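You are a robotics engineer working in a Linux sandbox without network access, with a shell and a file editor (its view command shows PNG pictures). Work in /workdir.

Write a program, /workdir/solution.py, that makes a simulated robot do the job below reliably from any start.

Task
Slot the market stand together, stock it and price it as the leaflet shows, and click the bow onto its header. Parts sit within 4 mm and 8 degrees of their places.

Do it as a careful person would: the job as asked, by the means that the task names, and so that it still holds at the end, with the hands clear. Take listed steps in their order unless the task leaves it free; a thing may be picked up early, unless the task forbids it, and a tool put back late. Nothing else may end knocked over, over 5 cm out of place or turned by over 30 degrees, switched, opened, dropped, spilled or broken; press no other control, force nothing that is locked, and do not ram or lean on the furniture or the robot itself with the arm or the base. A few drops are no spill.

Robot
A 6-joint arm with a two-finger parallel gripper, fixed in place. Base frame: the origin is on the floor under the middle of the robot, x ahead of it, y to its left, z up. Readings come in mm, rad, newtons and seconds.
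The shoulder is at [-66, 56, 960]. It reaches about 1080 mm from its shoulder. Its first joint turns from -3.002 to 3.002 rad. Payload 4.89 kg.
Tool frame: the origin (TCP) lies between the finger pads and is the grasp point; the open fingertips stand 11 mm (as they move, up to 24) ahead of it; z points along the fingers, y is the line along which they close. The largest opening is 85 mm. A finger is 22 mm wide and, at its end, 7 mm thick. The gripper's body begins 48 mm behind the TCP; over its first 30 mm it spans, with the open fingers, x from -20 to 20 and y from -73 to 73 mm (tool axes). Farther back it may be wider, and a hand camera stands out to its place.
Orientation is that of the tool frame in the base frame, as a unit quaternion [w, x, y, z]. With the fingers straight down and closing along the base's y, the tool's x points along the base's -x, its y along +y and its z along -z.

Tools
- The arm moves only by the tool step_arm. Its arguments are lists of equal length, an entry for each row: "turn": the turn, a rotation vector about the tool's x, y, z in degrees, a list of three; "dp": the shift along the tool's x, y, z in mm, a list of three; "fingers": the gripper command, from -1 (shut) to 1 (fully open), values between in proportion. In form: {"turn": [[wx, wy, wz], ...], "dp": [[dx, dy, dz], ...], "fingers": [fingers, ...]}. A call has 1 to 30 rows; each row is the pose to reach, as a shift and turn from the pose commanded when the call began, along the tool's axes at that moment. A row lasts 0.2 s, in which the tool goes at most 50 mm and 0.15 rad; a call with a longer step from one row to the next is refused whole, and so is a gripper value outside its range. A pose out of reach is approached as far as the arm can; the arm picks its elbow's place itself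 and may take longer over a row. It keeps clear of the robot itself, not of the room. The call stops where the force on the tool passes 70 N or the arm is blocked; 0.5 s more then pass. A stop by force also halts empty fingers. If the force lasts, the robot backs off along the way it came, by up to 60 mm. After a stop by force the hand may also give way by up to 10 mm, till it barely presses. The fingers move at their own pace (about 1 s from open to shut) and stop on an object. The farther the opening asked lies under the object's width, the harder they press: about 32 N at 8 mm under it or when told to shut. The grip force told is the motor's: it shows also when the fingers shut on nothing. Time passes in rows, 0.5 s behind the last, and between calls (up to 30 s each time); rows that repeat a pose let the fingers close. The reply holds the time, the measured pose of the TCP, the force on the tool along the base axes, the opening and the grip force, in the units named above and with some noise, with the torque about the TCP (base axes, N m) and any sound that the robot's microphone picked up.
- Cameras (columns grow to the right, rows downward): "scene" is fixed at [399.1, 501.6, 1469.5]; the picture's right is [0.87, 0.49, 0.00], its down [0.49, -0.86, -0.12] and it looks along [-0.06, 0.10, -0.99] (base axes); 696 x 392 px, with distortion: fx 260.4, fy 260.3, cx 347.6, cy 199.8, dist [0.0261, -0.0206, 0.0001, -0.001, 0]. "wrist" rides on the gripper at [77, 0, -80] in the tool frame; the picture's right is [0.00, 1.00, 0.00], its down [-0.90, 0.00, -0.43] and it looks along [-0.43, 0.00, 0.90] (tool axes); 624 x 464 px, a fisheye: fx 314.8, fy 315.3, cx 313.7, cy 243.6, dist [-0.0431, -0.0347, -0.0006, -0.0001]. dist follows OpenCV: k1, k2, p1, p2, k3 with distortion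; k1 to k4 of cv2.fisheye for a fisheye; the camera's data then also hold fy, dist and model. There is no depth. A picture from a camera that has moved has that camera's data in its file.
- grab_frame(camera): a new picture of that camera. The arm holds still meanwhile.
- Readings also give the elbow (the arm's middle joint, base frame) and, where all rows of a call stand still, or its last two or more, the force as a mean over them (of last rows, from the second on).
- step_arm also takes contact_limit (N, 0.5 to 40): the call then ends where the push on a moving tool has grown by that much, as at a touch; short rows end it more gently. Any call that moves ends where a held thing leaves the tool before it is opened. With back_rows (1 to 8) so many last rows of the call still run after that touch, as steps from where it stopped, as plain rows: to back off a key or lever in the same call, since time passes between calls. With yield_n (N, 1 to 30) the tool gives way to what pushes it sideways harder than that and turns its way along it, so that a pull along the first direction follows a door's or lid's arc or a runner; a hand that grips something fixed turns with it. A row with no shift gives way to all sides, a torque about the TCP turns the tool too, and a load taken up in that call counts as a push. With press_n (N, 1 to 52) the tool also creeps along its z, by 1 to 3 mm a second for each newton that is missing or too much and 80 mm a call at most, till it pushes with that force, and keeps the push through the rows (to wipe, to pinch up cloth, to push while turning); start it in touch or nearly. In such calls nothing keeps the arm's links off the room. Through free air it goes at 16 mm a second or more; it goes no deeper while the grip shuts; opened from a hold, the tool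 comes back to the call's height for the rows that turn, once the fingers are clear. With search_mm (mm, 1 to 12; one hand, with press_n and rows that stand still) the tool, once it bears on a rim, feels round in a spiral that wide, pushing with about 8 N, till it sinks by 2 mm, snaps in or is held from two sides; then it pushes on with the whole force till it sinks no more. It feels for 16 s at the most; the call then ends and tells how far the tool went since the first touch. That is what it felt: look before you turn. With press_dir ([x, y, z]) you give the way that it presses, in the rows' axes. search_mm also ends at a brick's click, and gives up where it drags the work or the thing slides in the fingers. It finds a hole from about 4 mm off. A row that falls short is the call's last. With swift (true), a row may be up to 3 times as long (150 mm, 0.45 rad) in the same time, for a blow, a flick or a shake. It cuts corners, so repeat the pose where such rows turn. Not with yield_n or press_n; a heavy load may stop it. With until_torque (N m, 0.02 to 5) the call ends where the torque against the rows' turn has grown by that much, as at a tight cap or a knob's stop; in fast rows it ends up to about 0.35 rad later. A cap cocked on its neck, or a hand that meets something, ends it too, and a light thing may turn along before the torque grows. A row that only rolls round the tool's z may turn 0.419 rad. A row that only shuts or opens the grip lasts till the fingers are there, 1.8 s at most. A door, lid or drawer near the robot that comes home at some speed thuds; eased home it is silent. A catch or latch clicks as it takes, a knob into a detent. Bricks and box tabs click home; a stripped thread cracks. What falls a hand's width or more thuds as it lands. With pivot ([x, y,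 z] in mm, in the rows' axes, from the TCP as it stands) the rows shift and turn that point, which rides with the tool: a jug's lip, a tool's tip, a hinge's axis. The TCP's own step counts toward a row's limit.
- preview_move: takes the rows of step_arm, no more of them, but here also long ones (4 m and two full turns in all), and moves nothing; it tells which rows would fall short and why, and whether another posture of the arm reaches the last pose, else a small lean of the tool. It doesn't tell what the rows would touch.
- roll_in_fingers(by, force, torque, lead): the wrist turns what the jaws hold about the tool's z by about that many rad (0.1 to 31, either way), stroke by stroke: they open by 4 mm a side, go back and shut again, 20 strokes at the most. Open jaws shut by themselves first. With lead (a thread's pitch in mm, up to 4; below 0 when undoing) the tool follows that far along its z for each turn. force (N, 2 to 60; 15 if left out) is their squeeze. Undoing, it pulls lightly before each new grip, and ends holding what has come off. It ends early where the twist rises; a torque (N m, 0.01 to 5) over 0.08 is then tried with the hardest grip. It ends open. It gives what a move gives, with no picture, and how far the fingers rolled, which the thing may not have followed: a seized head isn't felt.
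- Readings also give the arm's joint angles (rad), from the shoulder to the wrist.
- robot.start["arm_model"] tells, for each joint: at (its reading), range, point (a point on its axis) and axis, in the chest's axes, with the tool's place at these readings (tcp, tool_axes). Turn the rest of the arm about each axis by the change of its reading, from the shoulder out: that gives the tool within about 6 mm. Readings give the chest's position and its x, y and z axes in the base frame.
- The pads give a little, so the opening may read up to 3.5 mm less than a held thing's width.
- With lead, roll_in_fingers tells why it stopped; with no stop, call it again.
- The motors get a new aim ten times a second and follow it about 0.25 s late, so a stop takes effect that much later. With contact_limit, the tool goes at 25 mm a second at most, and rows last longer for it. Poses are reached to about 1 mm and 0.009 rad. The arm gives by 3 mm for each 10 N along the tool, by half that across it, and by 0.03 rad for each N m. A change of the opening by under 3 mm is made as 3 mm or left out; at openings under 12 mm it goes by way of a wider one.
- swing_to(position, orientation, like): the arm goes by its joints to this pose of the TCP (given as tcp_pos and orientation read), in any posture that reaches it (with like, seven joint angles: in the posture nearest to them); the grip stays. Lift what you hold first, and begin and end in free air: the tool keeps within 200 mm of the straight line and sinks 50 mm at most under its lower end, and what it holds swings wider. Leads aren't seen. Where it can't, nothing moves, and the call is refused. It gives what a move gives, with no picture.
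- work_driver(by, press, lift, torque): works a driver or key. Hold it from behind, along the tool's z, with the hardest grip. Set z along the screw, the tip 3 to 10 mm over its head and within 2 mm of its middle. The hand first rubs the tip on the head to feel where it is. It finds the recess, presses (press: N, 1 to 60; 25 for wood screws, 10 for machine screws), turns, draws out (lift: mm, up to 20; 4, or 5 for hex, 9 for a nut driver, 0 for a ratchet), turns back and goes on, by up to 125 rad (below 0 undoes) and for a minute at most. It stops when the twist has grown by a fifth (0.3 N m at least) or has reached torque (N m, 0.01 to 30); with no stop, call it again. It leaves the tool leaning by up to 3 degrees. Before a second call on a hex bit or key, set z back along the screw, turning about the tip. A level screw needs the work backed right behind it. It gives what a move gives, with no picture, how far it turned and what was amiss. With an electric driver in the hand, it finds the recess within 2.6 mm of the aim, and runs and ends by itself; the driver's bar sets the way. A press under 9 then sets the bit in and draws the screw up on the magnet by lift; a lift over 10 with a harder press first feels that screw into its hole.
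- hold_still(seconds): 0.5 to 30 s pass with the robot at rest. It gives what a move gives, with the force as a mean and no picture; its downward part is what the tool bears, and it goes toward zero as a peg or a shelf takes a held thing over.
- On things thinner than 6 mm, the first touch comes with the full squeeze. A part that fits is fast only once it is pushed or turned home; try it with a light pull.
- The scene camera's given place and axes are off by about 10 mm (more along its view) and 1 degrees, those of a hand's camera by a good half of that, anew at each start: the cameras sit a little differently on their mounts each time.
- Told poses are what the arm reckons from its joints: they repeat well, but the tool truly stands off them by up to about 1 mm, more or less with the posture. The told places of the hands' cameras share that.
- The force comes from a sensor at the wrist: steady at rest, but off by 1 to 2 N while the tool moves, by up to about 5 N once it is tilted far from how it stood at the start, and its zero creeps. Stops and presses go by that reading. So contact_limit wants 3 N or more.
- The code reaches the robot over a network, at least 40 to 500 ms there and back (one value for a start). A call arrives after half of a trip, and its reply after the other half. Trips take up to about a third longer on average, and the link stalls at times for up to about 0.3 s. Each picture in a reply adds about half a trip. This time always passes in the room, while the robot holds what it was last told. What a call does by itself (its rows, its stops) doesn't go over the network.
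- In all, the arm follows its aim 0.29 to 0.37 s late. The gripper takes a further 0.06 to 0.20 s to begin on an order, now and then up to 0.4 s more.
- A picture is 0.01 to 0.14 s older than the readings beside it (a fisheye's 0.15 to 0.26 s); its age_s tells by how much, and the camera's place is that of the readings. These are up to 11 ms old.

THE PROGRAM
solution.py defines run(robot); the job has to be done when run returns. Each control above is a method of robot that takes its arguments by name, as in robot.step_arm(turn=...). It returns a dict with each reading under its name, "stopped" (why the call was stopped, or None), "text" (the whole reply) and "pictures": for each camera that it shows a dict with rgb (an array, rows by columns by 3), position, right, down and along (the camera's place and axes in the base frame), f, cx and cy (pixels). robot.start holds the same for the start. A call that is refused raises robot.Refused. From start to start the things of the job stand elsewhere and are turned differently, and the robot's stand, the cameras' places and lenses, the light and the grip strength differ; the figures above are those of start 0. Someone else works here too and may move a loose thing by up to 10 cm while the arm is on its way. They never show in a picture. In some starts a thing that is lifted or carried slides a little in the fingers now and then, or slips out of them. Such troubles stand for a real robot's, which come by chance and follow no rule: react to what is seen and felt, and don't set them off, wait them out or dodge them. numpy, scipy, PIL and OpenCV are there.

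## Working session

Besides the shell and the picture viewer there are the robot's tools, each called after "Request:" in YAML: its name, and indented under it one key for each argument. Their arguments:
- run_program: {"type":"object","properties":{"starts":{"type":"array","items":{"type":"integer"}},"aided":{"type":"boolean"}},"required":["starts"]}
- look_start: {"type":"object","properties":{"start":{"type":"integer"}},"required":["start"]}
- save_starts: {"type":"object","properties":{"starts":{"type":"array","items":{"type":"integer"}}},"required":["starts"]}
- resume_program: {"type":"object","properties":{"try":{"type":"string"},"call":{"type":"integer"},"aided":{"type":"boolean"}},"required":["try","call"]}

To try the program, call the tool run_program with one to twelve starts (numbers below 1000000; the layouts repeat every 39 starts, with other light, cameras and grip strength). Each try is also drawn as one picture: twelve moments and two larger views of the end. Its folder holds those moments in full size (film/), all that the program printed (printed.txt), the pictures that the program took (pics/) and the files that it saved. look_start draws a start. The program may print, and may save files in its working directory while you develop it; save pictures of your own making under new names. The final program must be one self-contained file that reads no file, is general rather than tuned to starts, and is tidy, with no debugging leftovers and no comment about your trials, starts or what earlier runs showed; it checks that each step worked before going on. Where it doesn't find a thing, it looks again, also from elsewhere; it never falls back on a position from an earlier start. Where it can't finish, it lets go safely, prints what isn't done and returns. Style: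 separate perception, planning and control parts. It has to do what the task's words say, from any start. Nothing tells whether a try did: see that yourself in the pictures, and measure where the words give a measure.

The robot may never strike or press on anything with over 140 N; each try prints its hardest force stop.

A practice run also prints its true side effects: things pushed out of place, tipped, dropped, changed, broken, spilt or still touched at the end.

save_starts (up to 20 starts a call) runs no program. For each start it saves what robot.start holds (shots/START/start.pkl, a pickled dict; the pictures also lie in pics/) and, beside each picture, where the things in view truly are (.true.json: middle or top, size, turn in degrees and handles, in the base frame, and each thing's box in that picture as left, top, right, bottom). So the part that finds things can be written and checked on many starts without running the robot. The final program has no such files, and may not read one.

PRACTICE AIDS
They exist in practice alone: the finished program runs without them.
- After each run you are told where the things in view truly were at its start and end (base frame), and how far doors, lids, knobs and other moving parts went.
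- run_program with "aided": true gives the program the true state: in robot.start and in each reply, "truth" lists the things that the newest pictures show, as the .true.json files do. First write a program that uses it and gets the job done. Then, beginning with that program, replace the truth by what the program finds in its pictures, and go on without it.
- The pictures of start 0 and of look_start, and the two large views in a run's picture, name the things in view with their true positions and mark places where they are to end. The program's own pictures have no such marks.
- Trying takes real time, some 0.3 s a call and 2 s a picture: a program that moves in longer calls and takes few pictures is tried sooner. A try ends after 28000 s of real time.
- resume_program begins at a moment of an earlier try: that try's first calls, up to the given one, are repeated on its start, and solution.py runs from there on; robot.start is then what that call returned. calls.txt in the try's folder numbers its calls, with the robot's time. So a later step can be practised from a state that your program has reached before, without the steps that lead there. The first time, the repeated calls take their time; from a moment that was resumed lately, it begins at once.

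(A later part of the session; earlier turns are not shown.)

Request:
run_program:
  starts: [100001,100043,100085,100127,100169,100211,100253,100295,100337,100379,100421,100463]

```text
start 100001: the program ran to its end; ended at 1454 s after 967 calls; force stops 0; side effects: none; picture: runs/061_start100001/film.png
truly, at the start (base frame, mm): plywood stand base middle [365.0, 700.0, 769.0], turned -45.0 degrees; stepped side middle [493.0, 549.0, 884.0], turned -40.0 degrees; stepped side middle [520.0, 526.0, 884.0], turned -40.0 degrees; pink header board middle [701.0, 596.0, 799.0], turned -40.0 degrees; teal name strip middle [682.0, 574.0, 781.0], turned -40.0 degrees; white stand shelf middle [65.0, 861.0, 783.0], turned -46.0 degrees; pink bath fizzer middle [578.0, 418.0, 790.0], turned -40.0 degrees; blue bath fizzer middle [626.0, 378.0, 790.0], turned -40.0 degrees; yellow bath fizzer middle [531.0, 458.0, 790.0], turned -40.0 degrees; yellow price card middle [535.0, 382.0, 792.0], turned -40.0 degrees; white stand shelf middle [126.0, 921.0, 783.0], turned -46.0 degrees; green votive candle middle [668.0, 428.0, 793.0], turned -40.0 degrees; orange votive candle middle [574.0, 509.0, 793.0], turned -40.0 degrees; purple votive candle middle [621.0, 468.0, 793.0], turned -40.0 degrees; green price card middle [578.0, 345.0, 792.0], turned -40.0 degrees; white stand shelf middle [187.0, 980.0, 783.0], turned -46.0 degrees
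truly, at the end (base frame, mm): plywood stand base middle [365.0, 700.0, 769.0], turned -45.0 degrees; stepped side middle [284.0, 778.0, 883.0], turned -45.0 degrees; stepped side middle [444.0, 621.0, 883.0], turned -45.0 degrees; pink header board middle [437.0, 773.0, 992.0], turned -44.0 degrees; teal name strip middle [292.0, 625.0, 794.0], turned -44.0 degrees; white stand shelf middle [320.0, 654.0, 815.0], turned -44.0 degrees; pink bath fizzer middle [263.0, 710.0, 835.0], turned 16.0 degrees; blue bath fizzer middle [301.0, 673.0, 835.0], turned -135.0 degrees; yellow bath fizzer middle [339.0, 637.0, 835.0], turned -75.0 degrees; yellow price card middle [371.0, 594.0, 836.0], turned -44.0 degrees; white stand shelf middle [363.0, 698.0, 850.0], turned -44.0 degrees; green votive candle middle [307.0, 752.0, 872.0], turned -41.0 degrees; orange votive candle middle [343.0, 717.0, 872.0], turned -44.0 degrees; purple votive candle middle [382.0, 679.0, 872.0], turned -46.0 degrees; green price card middle [414.0, 638.0, 871.0], turned -44.0 degrees; white stand shelf middle [407.0, 743.0, 885.0], turned -44.0 degrees

start 100043: the program ran to its end; ended at 1269 s after 934 calls; force stops 0; side effects: none; picture: runs/061_start100043/film.png
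truly, at the start (base frame, mm): plywood stand base middle [465.0, 653.0, 769.0], turned -43.0 degrees; stepped side middle [601.0, 532.0, 884.0], turned -46.0 degrees; stepped side middle [626.0, 506.0, 884.0], turned -46.0 degrees; pink header board middle [812.0, 558.0, 799.0], turned -46.0 degrees; teal name strip middle [791.0, 538.0, 781.0], turned -46.0 degrees; white stand shelf middle [183.0, 819.0, 783.0], turned -48.0 degrees; pink bath fizzer middle [673.0, 393.0, 790.0], turned -46.0 degrees; blue bath fizzer middle [716.0, 348.0, 790.0], turned -46.0 degrees; yellow bath fizzer middle [630.0, 437.0, 790.0], turned -46.0 degrees; yellow price card middle [626.0, 361.0, 792.0], turned -46.0 degrees; white stand shelf middle [245.0, 877.0, 783.0], turned -48.0 degrees; green votive candle middle [763.0, 394.0, 793.0], turned -46.0 degrees; orange votive candle middle [677.0, 483.0, 793.0], turned -46.0 degrees; purple votive candle middle [720.0, 439.0, 793.0], turned -46.0 degrees; green price card middle [665.0, 320.0, 792.0], turned -46.0 degrees; white stand shelf middle [308.0, 934.0, 783.0], turned -48.0 degrees
truly, at the end (base frame, mm): plywood stand base middle [440.0, 625.0, 769.0], turned -44.0 degrees; stepped side middle [521.0, 548.0, 883.0], turned -44.0 degrees; stepped side middle [358.0, 702.0, 883.0], turned -44.0 degrees; pink header board middle [511.0, 700.0, 992.0], turned -43.0 degrees; teal name strip middle [368.0, 549.0, 794.0], turned -43.0 degrees; white stand shelf middle [395.0, 578.0, 815.0], turned -43.0 degrees; pink bath fizzer middle [338.0, 632.0, 835.0], turned 17.0 degrees; blue bath fizzer middle [376.0, 595.0, 835.0], turned 76.0 degrees; yellow bath fizzer middle [415.0, 559.0, 835.0], turned 17.0 degrees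; yellow price card middle [446.0, 518.0, 836.0], turned -43.0 degrees; white stand shelf middle [438.0, 623.0, 850.0], turned -43.0 degrees; green votive candle middle [381.0, 676.0, 872.0], turned -42.0 degrees; orange votive candle middle [419.0, 640.0, 872.0], turned -45.0 degrees; purple votive candle middle [456.0, 604.0, 872.0], turned -43.0 degrees; green price card middle [489.0, 563.0, 871.0], turned -43.0 degrees; white stand shelf middle [481.0, 668.0, 885.0], turned -43.0 degrees

start 100085: the program ran to its end; ended at 1440 s after 1066 calls; force stops 0; side effects: none; picture: runs/061_start100085/film.png
truly, at the start (base frame, mm): plywood stand base middle [367.0, 707.0, 769.0], turned -45.0 degrees; stepped side middle [493.0, 546.0, 884.0], turned -46.0 degrees; stepped side middle [518.0, 520.0, 884.0], turned -46.0 degrees; pink header board middle [705.0, 571.0, 799.0], turned -46.0 degrees; teal name strip middle [684.0, 551.0, 781.0], turned -46.0 degrees; white stand shelf middle [87.0, 858.0, 783.0], turned -45.0 degrees; pink bath fizzer middle [565.0, 407.0, 790.0], turned -46.0 degrees; blue bath fizzer middle [608.0, 362.0, 790.0], turned -46.0 degrees; yellow bath fizzer middle [522.0, 451.0, 790.0], turned -46.0 degrees; yellow price card middle [518.0, 375.0, 792.0], turned -46.0 degrees; white stand shelf middle [169.0, 903.0, 783.0], turned 139.0 degrees; green votive candle middle [655.0, 407.0, 793.0], turned -46.0 degrees; orange votive candle middle [570.0, 497.0, 793.0], turned -46.0 degrees; purple votive candle middle [613.0, 452.0, 793.0], turned -46.0 degrees; green price card middle [557.0, 334.0, 792.0], turned -46.0 degrees; white stand shelf middle [207.0, 978.0, 783.0], turned -45.0 degrees
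truly, at the end (base frame, mm): plywood stand base middle [367.0, 707.0, 769.0], turned -45.0 degrees; stepped side middle [446.0, 627.0, 883.0], turned -45.0 degrees; stepped side middle [287.0, 786.0, 883.0], turned -45.0 degrees; pink header board middle [440.0, 781.0, 992.0], turned -45.0 degrees; teal name strip middle [293.0, 633.0, 794.0], turned -45.0 degrees; white stand shelf middle [322.0, 662.0, 815.0], turned -45.0 degrees; pink bath fizzer middle [267.0, 717.0, 835.0], turned 15.0 degrees; blue bath fizzer middle [303.0, 680.0, 835.0], turned 20.0 degrees; yellow bath fizzer middle [340.0, 643.0, 835.0], turned -15.0 degrees; yellow price card middle [371.0, 601.0, 836.0], turned -45.0 degrees; white stand shelf middle [366.0, 705.0, 850.0], turned -45.0 degrees; green votive candle middle [310.0, 760.0, 872.0], turned -43.0 degrees; orange votive candle middle [348.0, 723.0, 872.0], turned -45.0 degrees; purple votive candle middle [384.0, 687.0, 872.0], turned -45.0 degrees; green price card middle [416.0, 645.0, 871.0], turned -45.0 degrees; white stand shelf middle [409.0, 749.0, 885.0], turned -45.0 degrees

start 100127: the program ran to its end; ended at 1356 s after 922 calls; force stops 0; side effects: none; picture: runs/061_start100127/film.png
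truly, at the start (base frame, mm): plywood stand base middle [399.0, 659.0, 769.0], turned -45.0 degrees; stepped side middle [527.0, 538.0, 884.0], turned -47.0 degrees; stepped side middle [552.0, 512.0, 884.0], turned -47.0 degrees; pink header board middle [739.0, 562.0, 799.0], turned -47.0 degrees; teal name strip middle [718.0, 542.0, 781.0], turned -47.0 degrees; white stand shelf middle [122.0, 822.0, 783.0], turned -45.0 degrees; pink bath fizzer middle [598.0, 399.0, 790.0], turned -47.0 degrees; blue bath fizzer middle [640.0, 353.0, 790.0], turned -47.0 degrees; yellow bath fizzer middle [555.0, 444.0, 790.0], turned -47.0 degrees; yellow price card middle [550.0, 368.0, 792.0], turned -47.0 degrees; white stand shelf middle [182.0, 882.0, 783.0], turned -45.0 degrees; green votive candle middle [688.0, 399.0, 793.0], turned -47.0 degrees; orange votive candle middle [603.0, 489.0, 793.0], turned -47.0 degrees; purple votive candle middle [646.0, 444.0, 793.0], turned -47.0 degrees; green price card middle [590.0, 326.0, 792.0], turned -47.0 degrees; white stand shelf middle [243.0, 943.0, 783.0], turned -45.0 degrees
truly, at the end (base frame, mm): plywood stand base middle [399.0, 659.0, 769.0], turned -45.0 degrees; stepped side middle [477.0, 579.0, 883.0], turned -45.0 degrees; stepped side middle [320.0, 738.0, 883.0], turned -45.0 degrees; pink header board middle [473.0, 731.0, 992.0], turned -45.0 degrees; teal name strip middle [325.0, 585.0, 794.0], turned -45.0 degrees; white stand shelf middle [353.0, 614.0, 815.0], turned -45.0 degrees; pink bath fizzer middle [298.0, 670.0, 835.0], turned 15.0 degrees; blue bath fizzer middle [335.0, 632.0, 835.0], turned 15.0 degrees; yellow bath fizzer middle [371.0, 595.0, 835.0], turned -15.0 degrees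; yellow price card middle [403.0, 552.0, 836.0], turned -45.0 degrees; white stand shelf middle [397.0, 657.0, 850.0], turned -45.0 degrees; green votive candle middle [342.0, 712.0, 872.0], turned -44.0 degrees; orange votive candle middle [378.0, 675.0, 872.0], turned -47.0 degrees; purple votive candle middle [415.0, 637.0, 872.0], turned -46.0 degrees; green price card middle [444.0, 595.0, 871.0], turned -45.0 degrees; white stand shelf middle [441.0, 701.0, 885.0], turned -45.0 degrees

start 100169: the program ran to its end; ended at 1538 s after 1089 calls; force stops 0; side effects: none; picture: runs/061_start100169/film.png
truly, at the start (base frame, mm): plywood stand base middle [401.0, 526.0, 769.0], turned -43.0 degrees; stepped side middle [522.0, 387.0, 884.0], turned -47.0 degrees; stepped side middle [547.0, 361.0, 884.0], turned -47.0 degrees; pink header board middle [734.0, 411.0, 799.0], turned -47.0 degrees; teal name strip middle [713.0, 391.0, 781.0], turned -47.0 degrees; white stand shelf middle [122.0, 681.0, 783.0], turned -45.0 degrees; pink bath fizzer middle [593.0, 247.0, 790.0], turned -47.0 degrees; blue bath fizzer middle [636.0, 202.0, 790.0], turned -47.0 degrees; yellow bath fizzer middle [551.0, 292.0, 790.0], turned -47.0 degrees; yellow price card middle [546.0, 216.0, 792.0], turned -47.0 degrees; white stand shelf middle [182.0, 741.0, 783.0], turned -45.0 degrees; green votive candle middle [684.0, 248.0, 793.0], turned -47.0 degrees; orange votive candle middle [598.0, 338.0, 793.0], turned -47.0 degrees; purple votive candle middle [641.0, 293.0, 793.0], turned -47.0 degrees; green price card middle [585.0, 175.0, 792.0], turned -47.0 degrees; white stand shelf middle [243.0, 801.0, 783.0], turned -45.0 degrees
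truly, at the end (base frame, mm): plywood stand base middle [401.0, 526.0, 769.0], turned -43.0 degrees; stepped side middle [319.0, 601.0, 883.0], turned -43.0 degrees; stepped side middle [482.0, 449.0, 883.0], turned -43.0 degrees; pink header board middle [471.0, 602.0, 992.0], turned -43.0 degrees; teal name strip middle [330.0, 448.0, 794.0], turned -43.0 degrees; white stand shelf middle [358.0, 479.0, 815.0], turned -43.0 degrees; pink bath fizzer middle [300.0, 531.0, 835.0], turned 17.0 degrees; blue bath fizzer middle [339.0, 496.0, 835.0], turned 78.0 degrees; yellow bath fizzer middle [377.0, 461.0, 835.0], turned 17.0 degrees; yellow price card middle [409.0, 419.0, 836.0], turned -43.0 degrees; white stand shelf middle [400.0, 524.0, 850.0], turned -43.0 degrees; green votive candle middle [342.0, 577.0, 872.0], turned -43.0 degrees; orange votive candle middle [379.0, 542.0, 872.0], turned -151.0 degrees; purple votive candle middle [418.0, 507.0, 872.0], turned -45.0 degrees; green price card middle [450.0, 464.0, 871.0], turned -43.0 degrees; white stand shelf middle [441.0, 569.0, 885.0], turned -43.0 degrees

start 100211: the program ran to its end; ended at 1572 s after 1110 calls; force stops 0; side effects: none; picture: runs/061_start100211/film.png
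truly, at the start (base frame, mm): plywood stand base middle [509.0, 637.0, 769.0], turned -45.0 degrees; stepped side middle [621.0, 476.0, 884.0], turned -42.0 degrees; stepped side middle [648.0, 452.0, 884.0], turned -42.0 degrees; pink header board middle [830.0, 517.0, 799.0], turned -42.0 degrees; teal name strip middle [811.0, 496.0, 781.0], turned -42.0 degrees; white stand shelf middle [191.0, 810.0, 783.0], turned -44.0 degrees; pink bath fizzer middle [703.0, 343.0, 790.0], turned -42.0 degrees; blue bath fizzer middle [749.0, 301.0, 790.0], turned -42.0 degrees; yellow bath fizzer middle [657.0, 384.0, 790.0], turned -42.0 degrees; yellow price card middle [658.0, 308.0, 792.0], turned -42.0 degrees; white stand shelf middle [250.0, 871.0, 783.0], turned -44.0 degrees; green votive candle middle [793.0, 350.0, 793.0], turned -42.0 degrees; orange votive candle middle [701.0, 433.0, 793.0], turned -42.0 degrees; purple votive candle middle [747.0, 392.0, 793.0], turned -42.0 degrees; green price card middle [700.0, 270.0, 792.0], turned -42.0 degrees; white stand shelf middle [309.0, 933.0, 783.0], turned -44.0 degrees
truly, at the end (base frame, mm): plywood stand base middle [483.0, 610.0, 769.0], turned -45.0 degrees; stepped side middle [403.0, 688.0, 883.0], turned -45.0 degrees; stepped side middle [562.0, 531.0, 883.0], turned -45.0 degrees; pink header board middle [556.0, 683.0, 992.0], turned -45.0 degrees; teal name strip middle [409.0, 536.0, 794.0], turned -45.0 degrees; white stand shelf middle [437.0, 564.0, 815.0], turned -45.0 degrees; pink bath fizzer middle [381.0, 619.0, 835.0], turned 16.0 degrees; blue bath fizzer middle [419.0, 583.0, 835.0], turned 76.0 degrees; yellow bath fizzer middle [456.0, 545.0, 835.0], turned 16.0 degrees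; yellow price card middle [488.0, 504.0, 836.0], turned -45.0 degrees; white stand shelf middle [481.0, 608.0, 850.0], turned -45.0 degrees; green votive candle middle [425.0, 663.0, 872.0], turned -42.0 degrees; orange votive candle middle [461.0, 626.0, 872.0], turned -45.0 degrees; purple votive candle middle [499.0, 590.0, 872.0], turned -44.0 degrees; green price card middle [531.0, 548.0, 871.0], turned -45.0 degrees; white stand shelf middle [524.0, 652.0, 885.0], turned -45.0 degrees

start 100253: the program ran to its end; ended at 1615 s after 1003 calls; force stops 0; side effects: none; picture: runs/061_start100253/film.png
truly, at the start (base frame, mm): plywood stand base middle [457.0, 656.0, 769.0], turned -41.0 degrees; stepped side middle [593.0, 534.0, 884.0], turned -45.0 degrees; stepped side middle [618.0, 508.0, 884.0], turned -45.0 degrees; pink header board middle [804.0, 564.0, 799.0], turned -45.0 degrees; teal name strip middle [783.0, 543.0, 781.0], turned -45.0 degrees; white stand shelf middle [161.0, 853.0, 783.0], turned -45.0 degrees; pink bath fizzer middle [667.0, 396.0, 790.0], turned -45.0 degrees; blue bath fizzer middle [711.0, 352.0, 790.0], turned -45.0 degrees; yellow bath fizzer middle [623.0, 440.0, 790.0], turned -45.0 degrees; yellow price card middle [621.0, 364.0, 792.0], turned -45.0 degrees; white stand shelf middle [221.0, 912.0, 783.0], turned -45.0 degrees; green votive candle middle [758.0, 399.0, 793.0], turned -45.0 degrees; orange votive candle middle [670.0, 487.0, 793.0], turned -45.0 degrees; purple votive candle middle [714.0, 443.0, 793.0], turned -45.0 degrees; green price card middle [661.0, 324.0, 792.0], turned -45.0 degrees; blue mini lotion middle [717.0, 533.0, 804.0], turned -45.0 degrees
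truly, at the end (base frame, mm): plywood stand base middle [446.0, 643.0, 769.0], turned -42.0 degrees; stepped side middle [529.0, 568.0, 883.0], turned -42.0 degrees; stepped side middle [361.0, 717.0, 883.0], turned -42.0 degrees; pink header board middle [514.0, 720.0, 992.0], turned -42.0 degrees; teal name strip middle [376.0, 565.0, 794.0], turned -42.0 degrees; white stand shelf middle [403.0, 595.0, 815.0], turned -42.0 degrees; pink bath fizzer middle [344.0, 646.0, 835.0], turned 20.0 degrees; blue bath fizzer middle [383.0, 612.0, 835.0], turned 18.0 degrees; yellow bath fizzer middle [423.0, 576.0, 835.0], turned 18.0 degrees; yellow price card middle [456.0, 536.0, 836.0], turned -42.0 degrees; white stand shelf middle [444.0, 641.0, 850.0], turned -42.0 degrees; green votive candle middle [385.0, 692.0, 872.0], turned -41.0 degrees; orange votive candle middle [425.0, 657.0, 872.0], turned -43.0 degrees; purple votive candle middle [462.0, 623.0, 872.0], turned -41.0 degrees; green price card middle [497.0, 582.0, 871.0], turned -42.0 degrees; white stand shelf middle [484.0, 688.0, 885.0], turned -42.0 degrees

start 100295: the program ran to its end; ended at 1576 s after 948 calls; force stops 0; side effects: none; picture: runs/061_start100295/film.png
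truly, at the start (base frame, mm): plywood stand base middle [427.0, 563.0, 769.0], turned -47.0 degrees; stepped side middle [557.0, 428.0, 884.0], turned -45.0 degrees; stepped side middle [583.0, 402.0, 884.0], turned -45.0 degrees; pink header board middle [768.0, 458.0, 799.0], turned -45.0 degrees; teal name strip middle [748.0, 437.0, 781.0], turned -45.0 degrees; white stand shelf middle [118.0, 750.0, 783.0], turned -46.0 degrees; pink bath fizzer middle [632.0, 290.0, 790.0], turned -45.0 degrees; blue bath fizzer middle [676.0, 246.0, 790.0], turned -45.0 degrees; yellow bath fizzer middle [588.0, 334.0, 790.0], turned -45.0 degrees; yellow price card middle [586.0, 258.0, 792.0], turned -45.0 degrees; white stand shelf middle [179.0, 809.0, 783.0], turned -46.0 degrees; green votive candle middle [733.0, 291.0, 793.0], turned -57.0 degrees; orange votive candle middle [635.0, 381.0, 793.0], turned -45.0 degrees; purple votive candle middle [679.0, 337.0, 793.0], turned -45.0 degrees; green price card middle [626.0, 218.0, 792.0], turned -45.0 degrees; white stand shelf middle [240.0, 868.0, 783.0], turned -46.0 degrees
truly, at the end (base frame, mm): plywood stand base middle [426.0, 563.0, 769.0], turned -47.0 degrees; stepped side middle [349.0, 644.0, 883.0], turned -47.0 degrees; stepped side middle [502.0, 480.0, 883.0], turned -47.0 degrees; pink header board middle [502.0, 634.0, 992.0], turned -47.0 degrees; teal name strip middle [349.0, 492.0, 794.0], turned -47.0 degrees; white stand shelf middle [380.0, 519.0, 815.0], turned -47.0 degrees; pink bath fizzer middle [326.0, 577.0, 835.0], turned 13.0 degrees; blue bath fizzer middle [361.0, 538.0, 835.0], turned 13.0 degrees; yellow bath fizzer middle [398.0, 500.0, 835.0], turned 13.0 degrees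; yellow price card middle [427.0, 457.0, 836.0], turned -47.0 degrees; white stand shelf middle [424.0, 562.0, 850.0], turned -47.0 degrees; green votive candle middle [371.0, 619.0, 872.0], turned -58.0 degrees; orange votive candle middle [406.0, 581.0, 872.0], turned -46.0 degrees; purple votive candle middle [442.0, 542.0, 872.0], turned -48.0 degrees; green price card middle [473.0, 500.0, 871.0], turned -47.0 degrees; white stand shelf middle [470.0, 603.0, 885.0], turned -47.0 degrees

start 100337: the program ran to its end; ended at 1306 s after 849 calls; force stops 0; side effects: none; picture: runs/061_start100337/film.png
truly, at the start (base frame, mm): plywood stand base middle [289.0, 713.0, 769.0], turned -46.0 degrees; stepped side middle [424.0, 564.0, 884.0], turned -50.0 degrees; stepped side middle [447.0, 537.0, 884.0], turned -50.0 degrees; pink header board middle [637.0, 576.0, 799.0], turned -50.0 degrees; teal name strip middle [615.0, 557.0, 781.0], turned -50.0 degrees; white stand shelf middle [9.0, 847.0, 783.0], turned -40.0 degrees; pink bath fizzer middle [486.0, 421.0, 790.0], turned -50.0 degrees; blue bath fizzer middle [526.0, 373.0, 790.0], turned -50.0 degrees; yellow bath fizzer middle [446.0, 468.0, 790.0], turned -50.0 degrees; yellow price card middle [437.0, 393.0, 792.0], turned -50.0 degrees; white stand shelf middle [64.0, 912.0, 783.0], turned -40.0 degrees; green votive candle middle [577.0, 415.0, 793.0], turned -50.0 degrees; orange votive candle middle [497.0, 511.0, 793.0], turned -50.0 degrees; purple votive candle middle [537.0, 463.0, 793.0], turned -50.0 degrees; green price card middle [474.0, 349.0, 792.0], turned -50.0 degrees; white stand shelf middle [119.0, 976.0, 783.0], turned -40.0 degrees
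truly, at the end (base frame, mm): plywood stand base middle [289.0, 713.0, 769.0], turned -46.0 degrees; stepped side middle [368.0, 633.0, 883.0], turned -46.0 degrees; stepped side middle [210.0, 793.0, 883.0], turned -46.0 degrees; pink header board middle [363.0, 785.0, 992.0], turned -45.0 degrees; teal name strip middle [214.0, 641.0, 794.0], turned -45.0 degrees; white stand shelf middle [244.0, 669.0, 815.0], turned -45.0 degrees; pink bath fizzer middle [189.0, 725.0, 835.0], turned -77.0 degrees; blue bath fizzer middle [226.0, 688.0, 835.0], turned -135.0 degrees; yellow bath fizzer middle [262.0, 650.0, 835.0], turned -15.0 degrees; yellow price card middle [293.0, 608.0, 836.0], turned -45.0 degrees; white stand shelf middle [288.0, 711.0, 850.0], turned -45.0 degrees; green votive candle middle [233.0, 766.0, 872.0], turned -44.0 degrees; orange votive candle middle [269.0, 729.0, 872.0], turned -46.0 degrees; purple votive candle middle [305.0, 692.0, 872.0], turned -45.0 degrees; green price card middle [337.0, 651.0, 871.0], turned -46.0 degrees; white stand shelf middle [332.0, 756.0, 885.0], turned -46.0 degrees

start 100379: the program ran to its end; ended at 1345 s after 866 calls; force stops 0; side effects: none; picture: runs/061_start100379/film.png
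truly, at the start (base frame, mm): plywood stand base middle [457.0, 603.0, 769.0], turned -44.0 degrees; stepped side middle [593.0, 463.0, 884.0], turned -45.0 degrees; stepped side middle [618.0, 437.0, 884.0], turned -45.0 degrees; pink header board middle [804.0, 493.0, 799.0], turned -45.0 degrees; teal name strip middle [783.0, 472.0, 781.0], turned -45.0 degrees; white stand shelf middle [146.0, 763.0, 783.0], turned 143.0 degrees; pink bath fizzer middle [668.0, 325.0, 790.0], turned -45.0 degrees; blue bath fizzer middle [711.0, 281.0, 790.0], turned -45.0 degrees; yellow bath fizzer middle [624.0, 369.0, 790.0], turned -45.0 degrees; yellow price card middle [621.0, 293.0, 792.0], turned -45.0 degrees; white stand shelf middle [253.0, 812.0, 783.0], turned -45.0 degrees; green votive candle middle [758.0, 328.0, 793.0], turned -45.0 degrees; orange votive candle middle [670.0, 416.0, 793.0], turned -45.0 degrees; purple votive candle middle [714.0, 372.0, 793.0], turned -45.0 degrees; white stand shelf middle [313.0, 872.0, 783.0], turned -45.0 degrees; blue mini lotion middle [717.0, 462.0, 804.0], turned -45.0 degrees
truly, at the end (base frame, mm): plywood stand base middle [457.0, 603.0, 769.0], turned -44.0 degrees; stepped side middle [538.0, 525.0, 883.0], turned -44.0 degrees; stepped side middle [376.0, 680.0, 883.0], turned -44.0 degrees; pink header board middle [529.0, 678.0, 992.0], turned -44.0 degrees; teal name strip middle [385.0, 528.0, 794.0], turned -44.0 degrees; white stand shelf middle [456.0, 601.0, 850.0], turned -44.0 degrees; pink bath fizzer middle [357.0, 611.0, 835.0], turned 17.0 degrees; blue bath fizzer middle [394.0, 574.0, 835.0], turned 77.0 degrees; yellow bath fizzer middle [432.0, 539.0, 835.0], turned 17.0 degrees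; yellow price card middle [465.0, 497.0, 836.0], turned -44.0 degrees; white stand shelf middle [413.0, 557.0, 815.0], turned -44.0 degrees; green votive candle middle [399.0, 655.0, 872.0], turned -43.0 degrees; orange votive candle middle [437.0, 619.0, 872.0], turned -44.0 degrees; purple votive candle middle [474.0, 583.0, 872.0], turned -44.0 degrees; green price card middle [506.0, 541.0, 871.0], turned -44.0 degrees; white stand shelf middle [498.0, 646.0, 885.0], turned -44.0 degrees

start 100421: the program ran to its end; ended at 1411 s after 982 calls; force stops 0; side effects: none; picture: runs/061_start100421/film.png
truly, at the start (base frame, mm): plywood stand base middle [440.0, 631.0, 769.0], turned -46.0 degrees; stepped side middle [558.0, 473.0, 884.0], turned -43.0 degrees; stepped side middle [584.0, 448.0, 884.0], turned -43.0 degrees; pink header board middle [768.0, 509.0, 799.0], turned -43.0 degrees; teal name strip middle [748.0, 488.0, 781.0], turned -43.0 degrees; white stand shelf middle [143.0, 739.0, 783.0], turned -42.0 degrees; pink bath fizzer middle [637.0, 338.0, 790.0], turned -43.0 degrees; blue bath fizzer middle [682.0, 295.0, 790.0], turned -43.0 degrees; yellow bath fizzer middle [592.0, 380.0, 790.0], turned -43.0 degrees; yellow price card middle [591.0, 304.0, 792.0], turned -43.0 degrees; white stand shelf middle [215.0, 832.0, 783.0], turned -48.0 degrees; green votive candle middle [727.0, 343.0, 793.0], turned -43.0 degrees; orange votive candle middle [637.0, 428.0, 793.0], turned -43.0 degrees; purple votive candle middle [682.0, 386.0, 793.0], turned -43.0 degrees; green price card middle [633.0, 265.0, 792.0], turned -43.0 degrees; white stand shelf middle [278.0, 889.0, 783.0], turned -48.0 degrees
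truly, at the end (base frame, mm): plywood stand base middle [440.0, 630.0, 769.0], turned -46.0 degrees; stepped side middle [518.0, 549.0, 883.0], turned -46.0 degrees; stepped side middle [362.0, 711.0, 883.0], turned -46.0 degrees; pink header board middle [515.0, 702.0, 992.0], turned -46.0 degrees; teal name strip middle [365.0, 558.0, 794.0], turned -46.0 degrees; white stand shelf middle [439.0, 629.0, 850.0], turned -46.0 degrees; pink bath fizzer middle [339.0, 642.0, 835.0], turned 15.0 degrees; blue bath fizzer middle [376.0, 604.0, 835.0], turned 75.0 degrees; yellow bath fizzer middle [413.0, 567.0, 835.0], turned 14.0 degrees; yellow price card middle [443.0, 525.0, 836.0], turned -46.0 degrees; white stand shelf middle [394.0, 586.0, 815.0], turned -46.0 degrees; green votive candle middle [384.0, 684.0, 872.0], turned -45.0 degrees; orange votive candle middle [419.0, 648.0, 872.0], turned -45.0 degrees; purple votive candle middle [457.0, 610.0, 872.0], turned -47.0 degrees; green price card middle [487.0, 568.0, 871.0], turned -46.0 degrees; white stand shelf middle [484.0, 672.0, 885.0], turned -46.0 degrees

start 100463: the program ran to its end; ended at 1294 s after 962 calls; force stops 0; side effects: none; picture: runs/061_start100463/film.png
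truly, at the start (base frame, mm): plywood stand base middle [472.0, 661.0, 769.0], turned -42.0 degrees; stepped side middle [606.0, 525.0, 884.0], turned -45.0 degrees; stepped side middle [632.0, 499.0, 884.0], turned -45.0 degrees; pink header board middle [818.0, 554.0, 799.0], turned -45.0 degrees; teal name strip middle [797.0, 534.0, 781.0], turned -45.0 degrees; white stand shelf middle [185.0, 818.0, 783.0], turned -45.0 degrees; pink bath fizzer middle [681.0, 387.0, 790.0], turned -45.0 degrees; blue bath fizzer middle [724.0, 343.0, 790.0], turned -45.0 degrees; yellow bath fizzer middle [637.0, 431.0, 790.0], turned -45.0 degrees; yellow price card middle [634.0, 355.0, 792.0], turned -45.0 degrees; white stand shelf middle [246.0, 878.0, 783.0], turned -45.0 degrees; green votive candle middle [771.0, 390.0, 793.0], turned -45.0 degrees; orange votive candle middle [693.0, 483.0, 793.0], turned -130.0 degrees; purple votive candle middle [727.0, 434.0, 793.0], turned -45.0 degrees; green price card middle [674.0, 315.0, 792.0], turned -45.0 degrees; white stand shelf middle [284.0, 959.0, 783.0], turned 135.0 degrees
truly, at the end (base frame, mm): plywood stand base middle [447.0, 633.0, 769.0], turned -42.0 degrees; stepped side middle [531.0, 558.0, 883.0], turned -42.0 degrees; stepped side middle [363.0, 707.0, 883.0], turned -42.0 degrees; pink header board middle [516.0, 710.0, 992.0], turned -42.0 degrees; teal name strip middle [378.0, 555.0, 794.0], turned -42.0 degrees; white stand shelf middle [404.0, 585.0, 815.0], turned -42.0 degrees; pink bath fizzer middle [346.0, 637.0, 835.0], turned 18.0 degrees; blue bath fizzer middle [385.0, 603.0, 835.0], turned 22.0 degrees; yellow bath fizzer middle [424.0, 567.0, 835.0], turned 18.0 degrees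; yellow price card middle [457.0, 526.0, 836.0], turned -42.0 degrees; white stand shelf middle [446.0, 631.0, 850.0], turned -41.0 degrees; green votive candle middle [387.0, 682.0, 872.0], turned -40.0 degrees; orange votive candle middle [426.0, 648.0, 872.0], turned -126.0 degrees; purple votive candle middle [466.0, 614.0, 872.0], turned -42.0 degrees; green price card middle [499.0, 573.0, 871.0], turned -41.0 degrees; white stand shelf middle [487.0, 677.0, 885.0], turned -42.0 degrees
```

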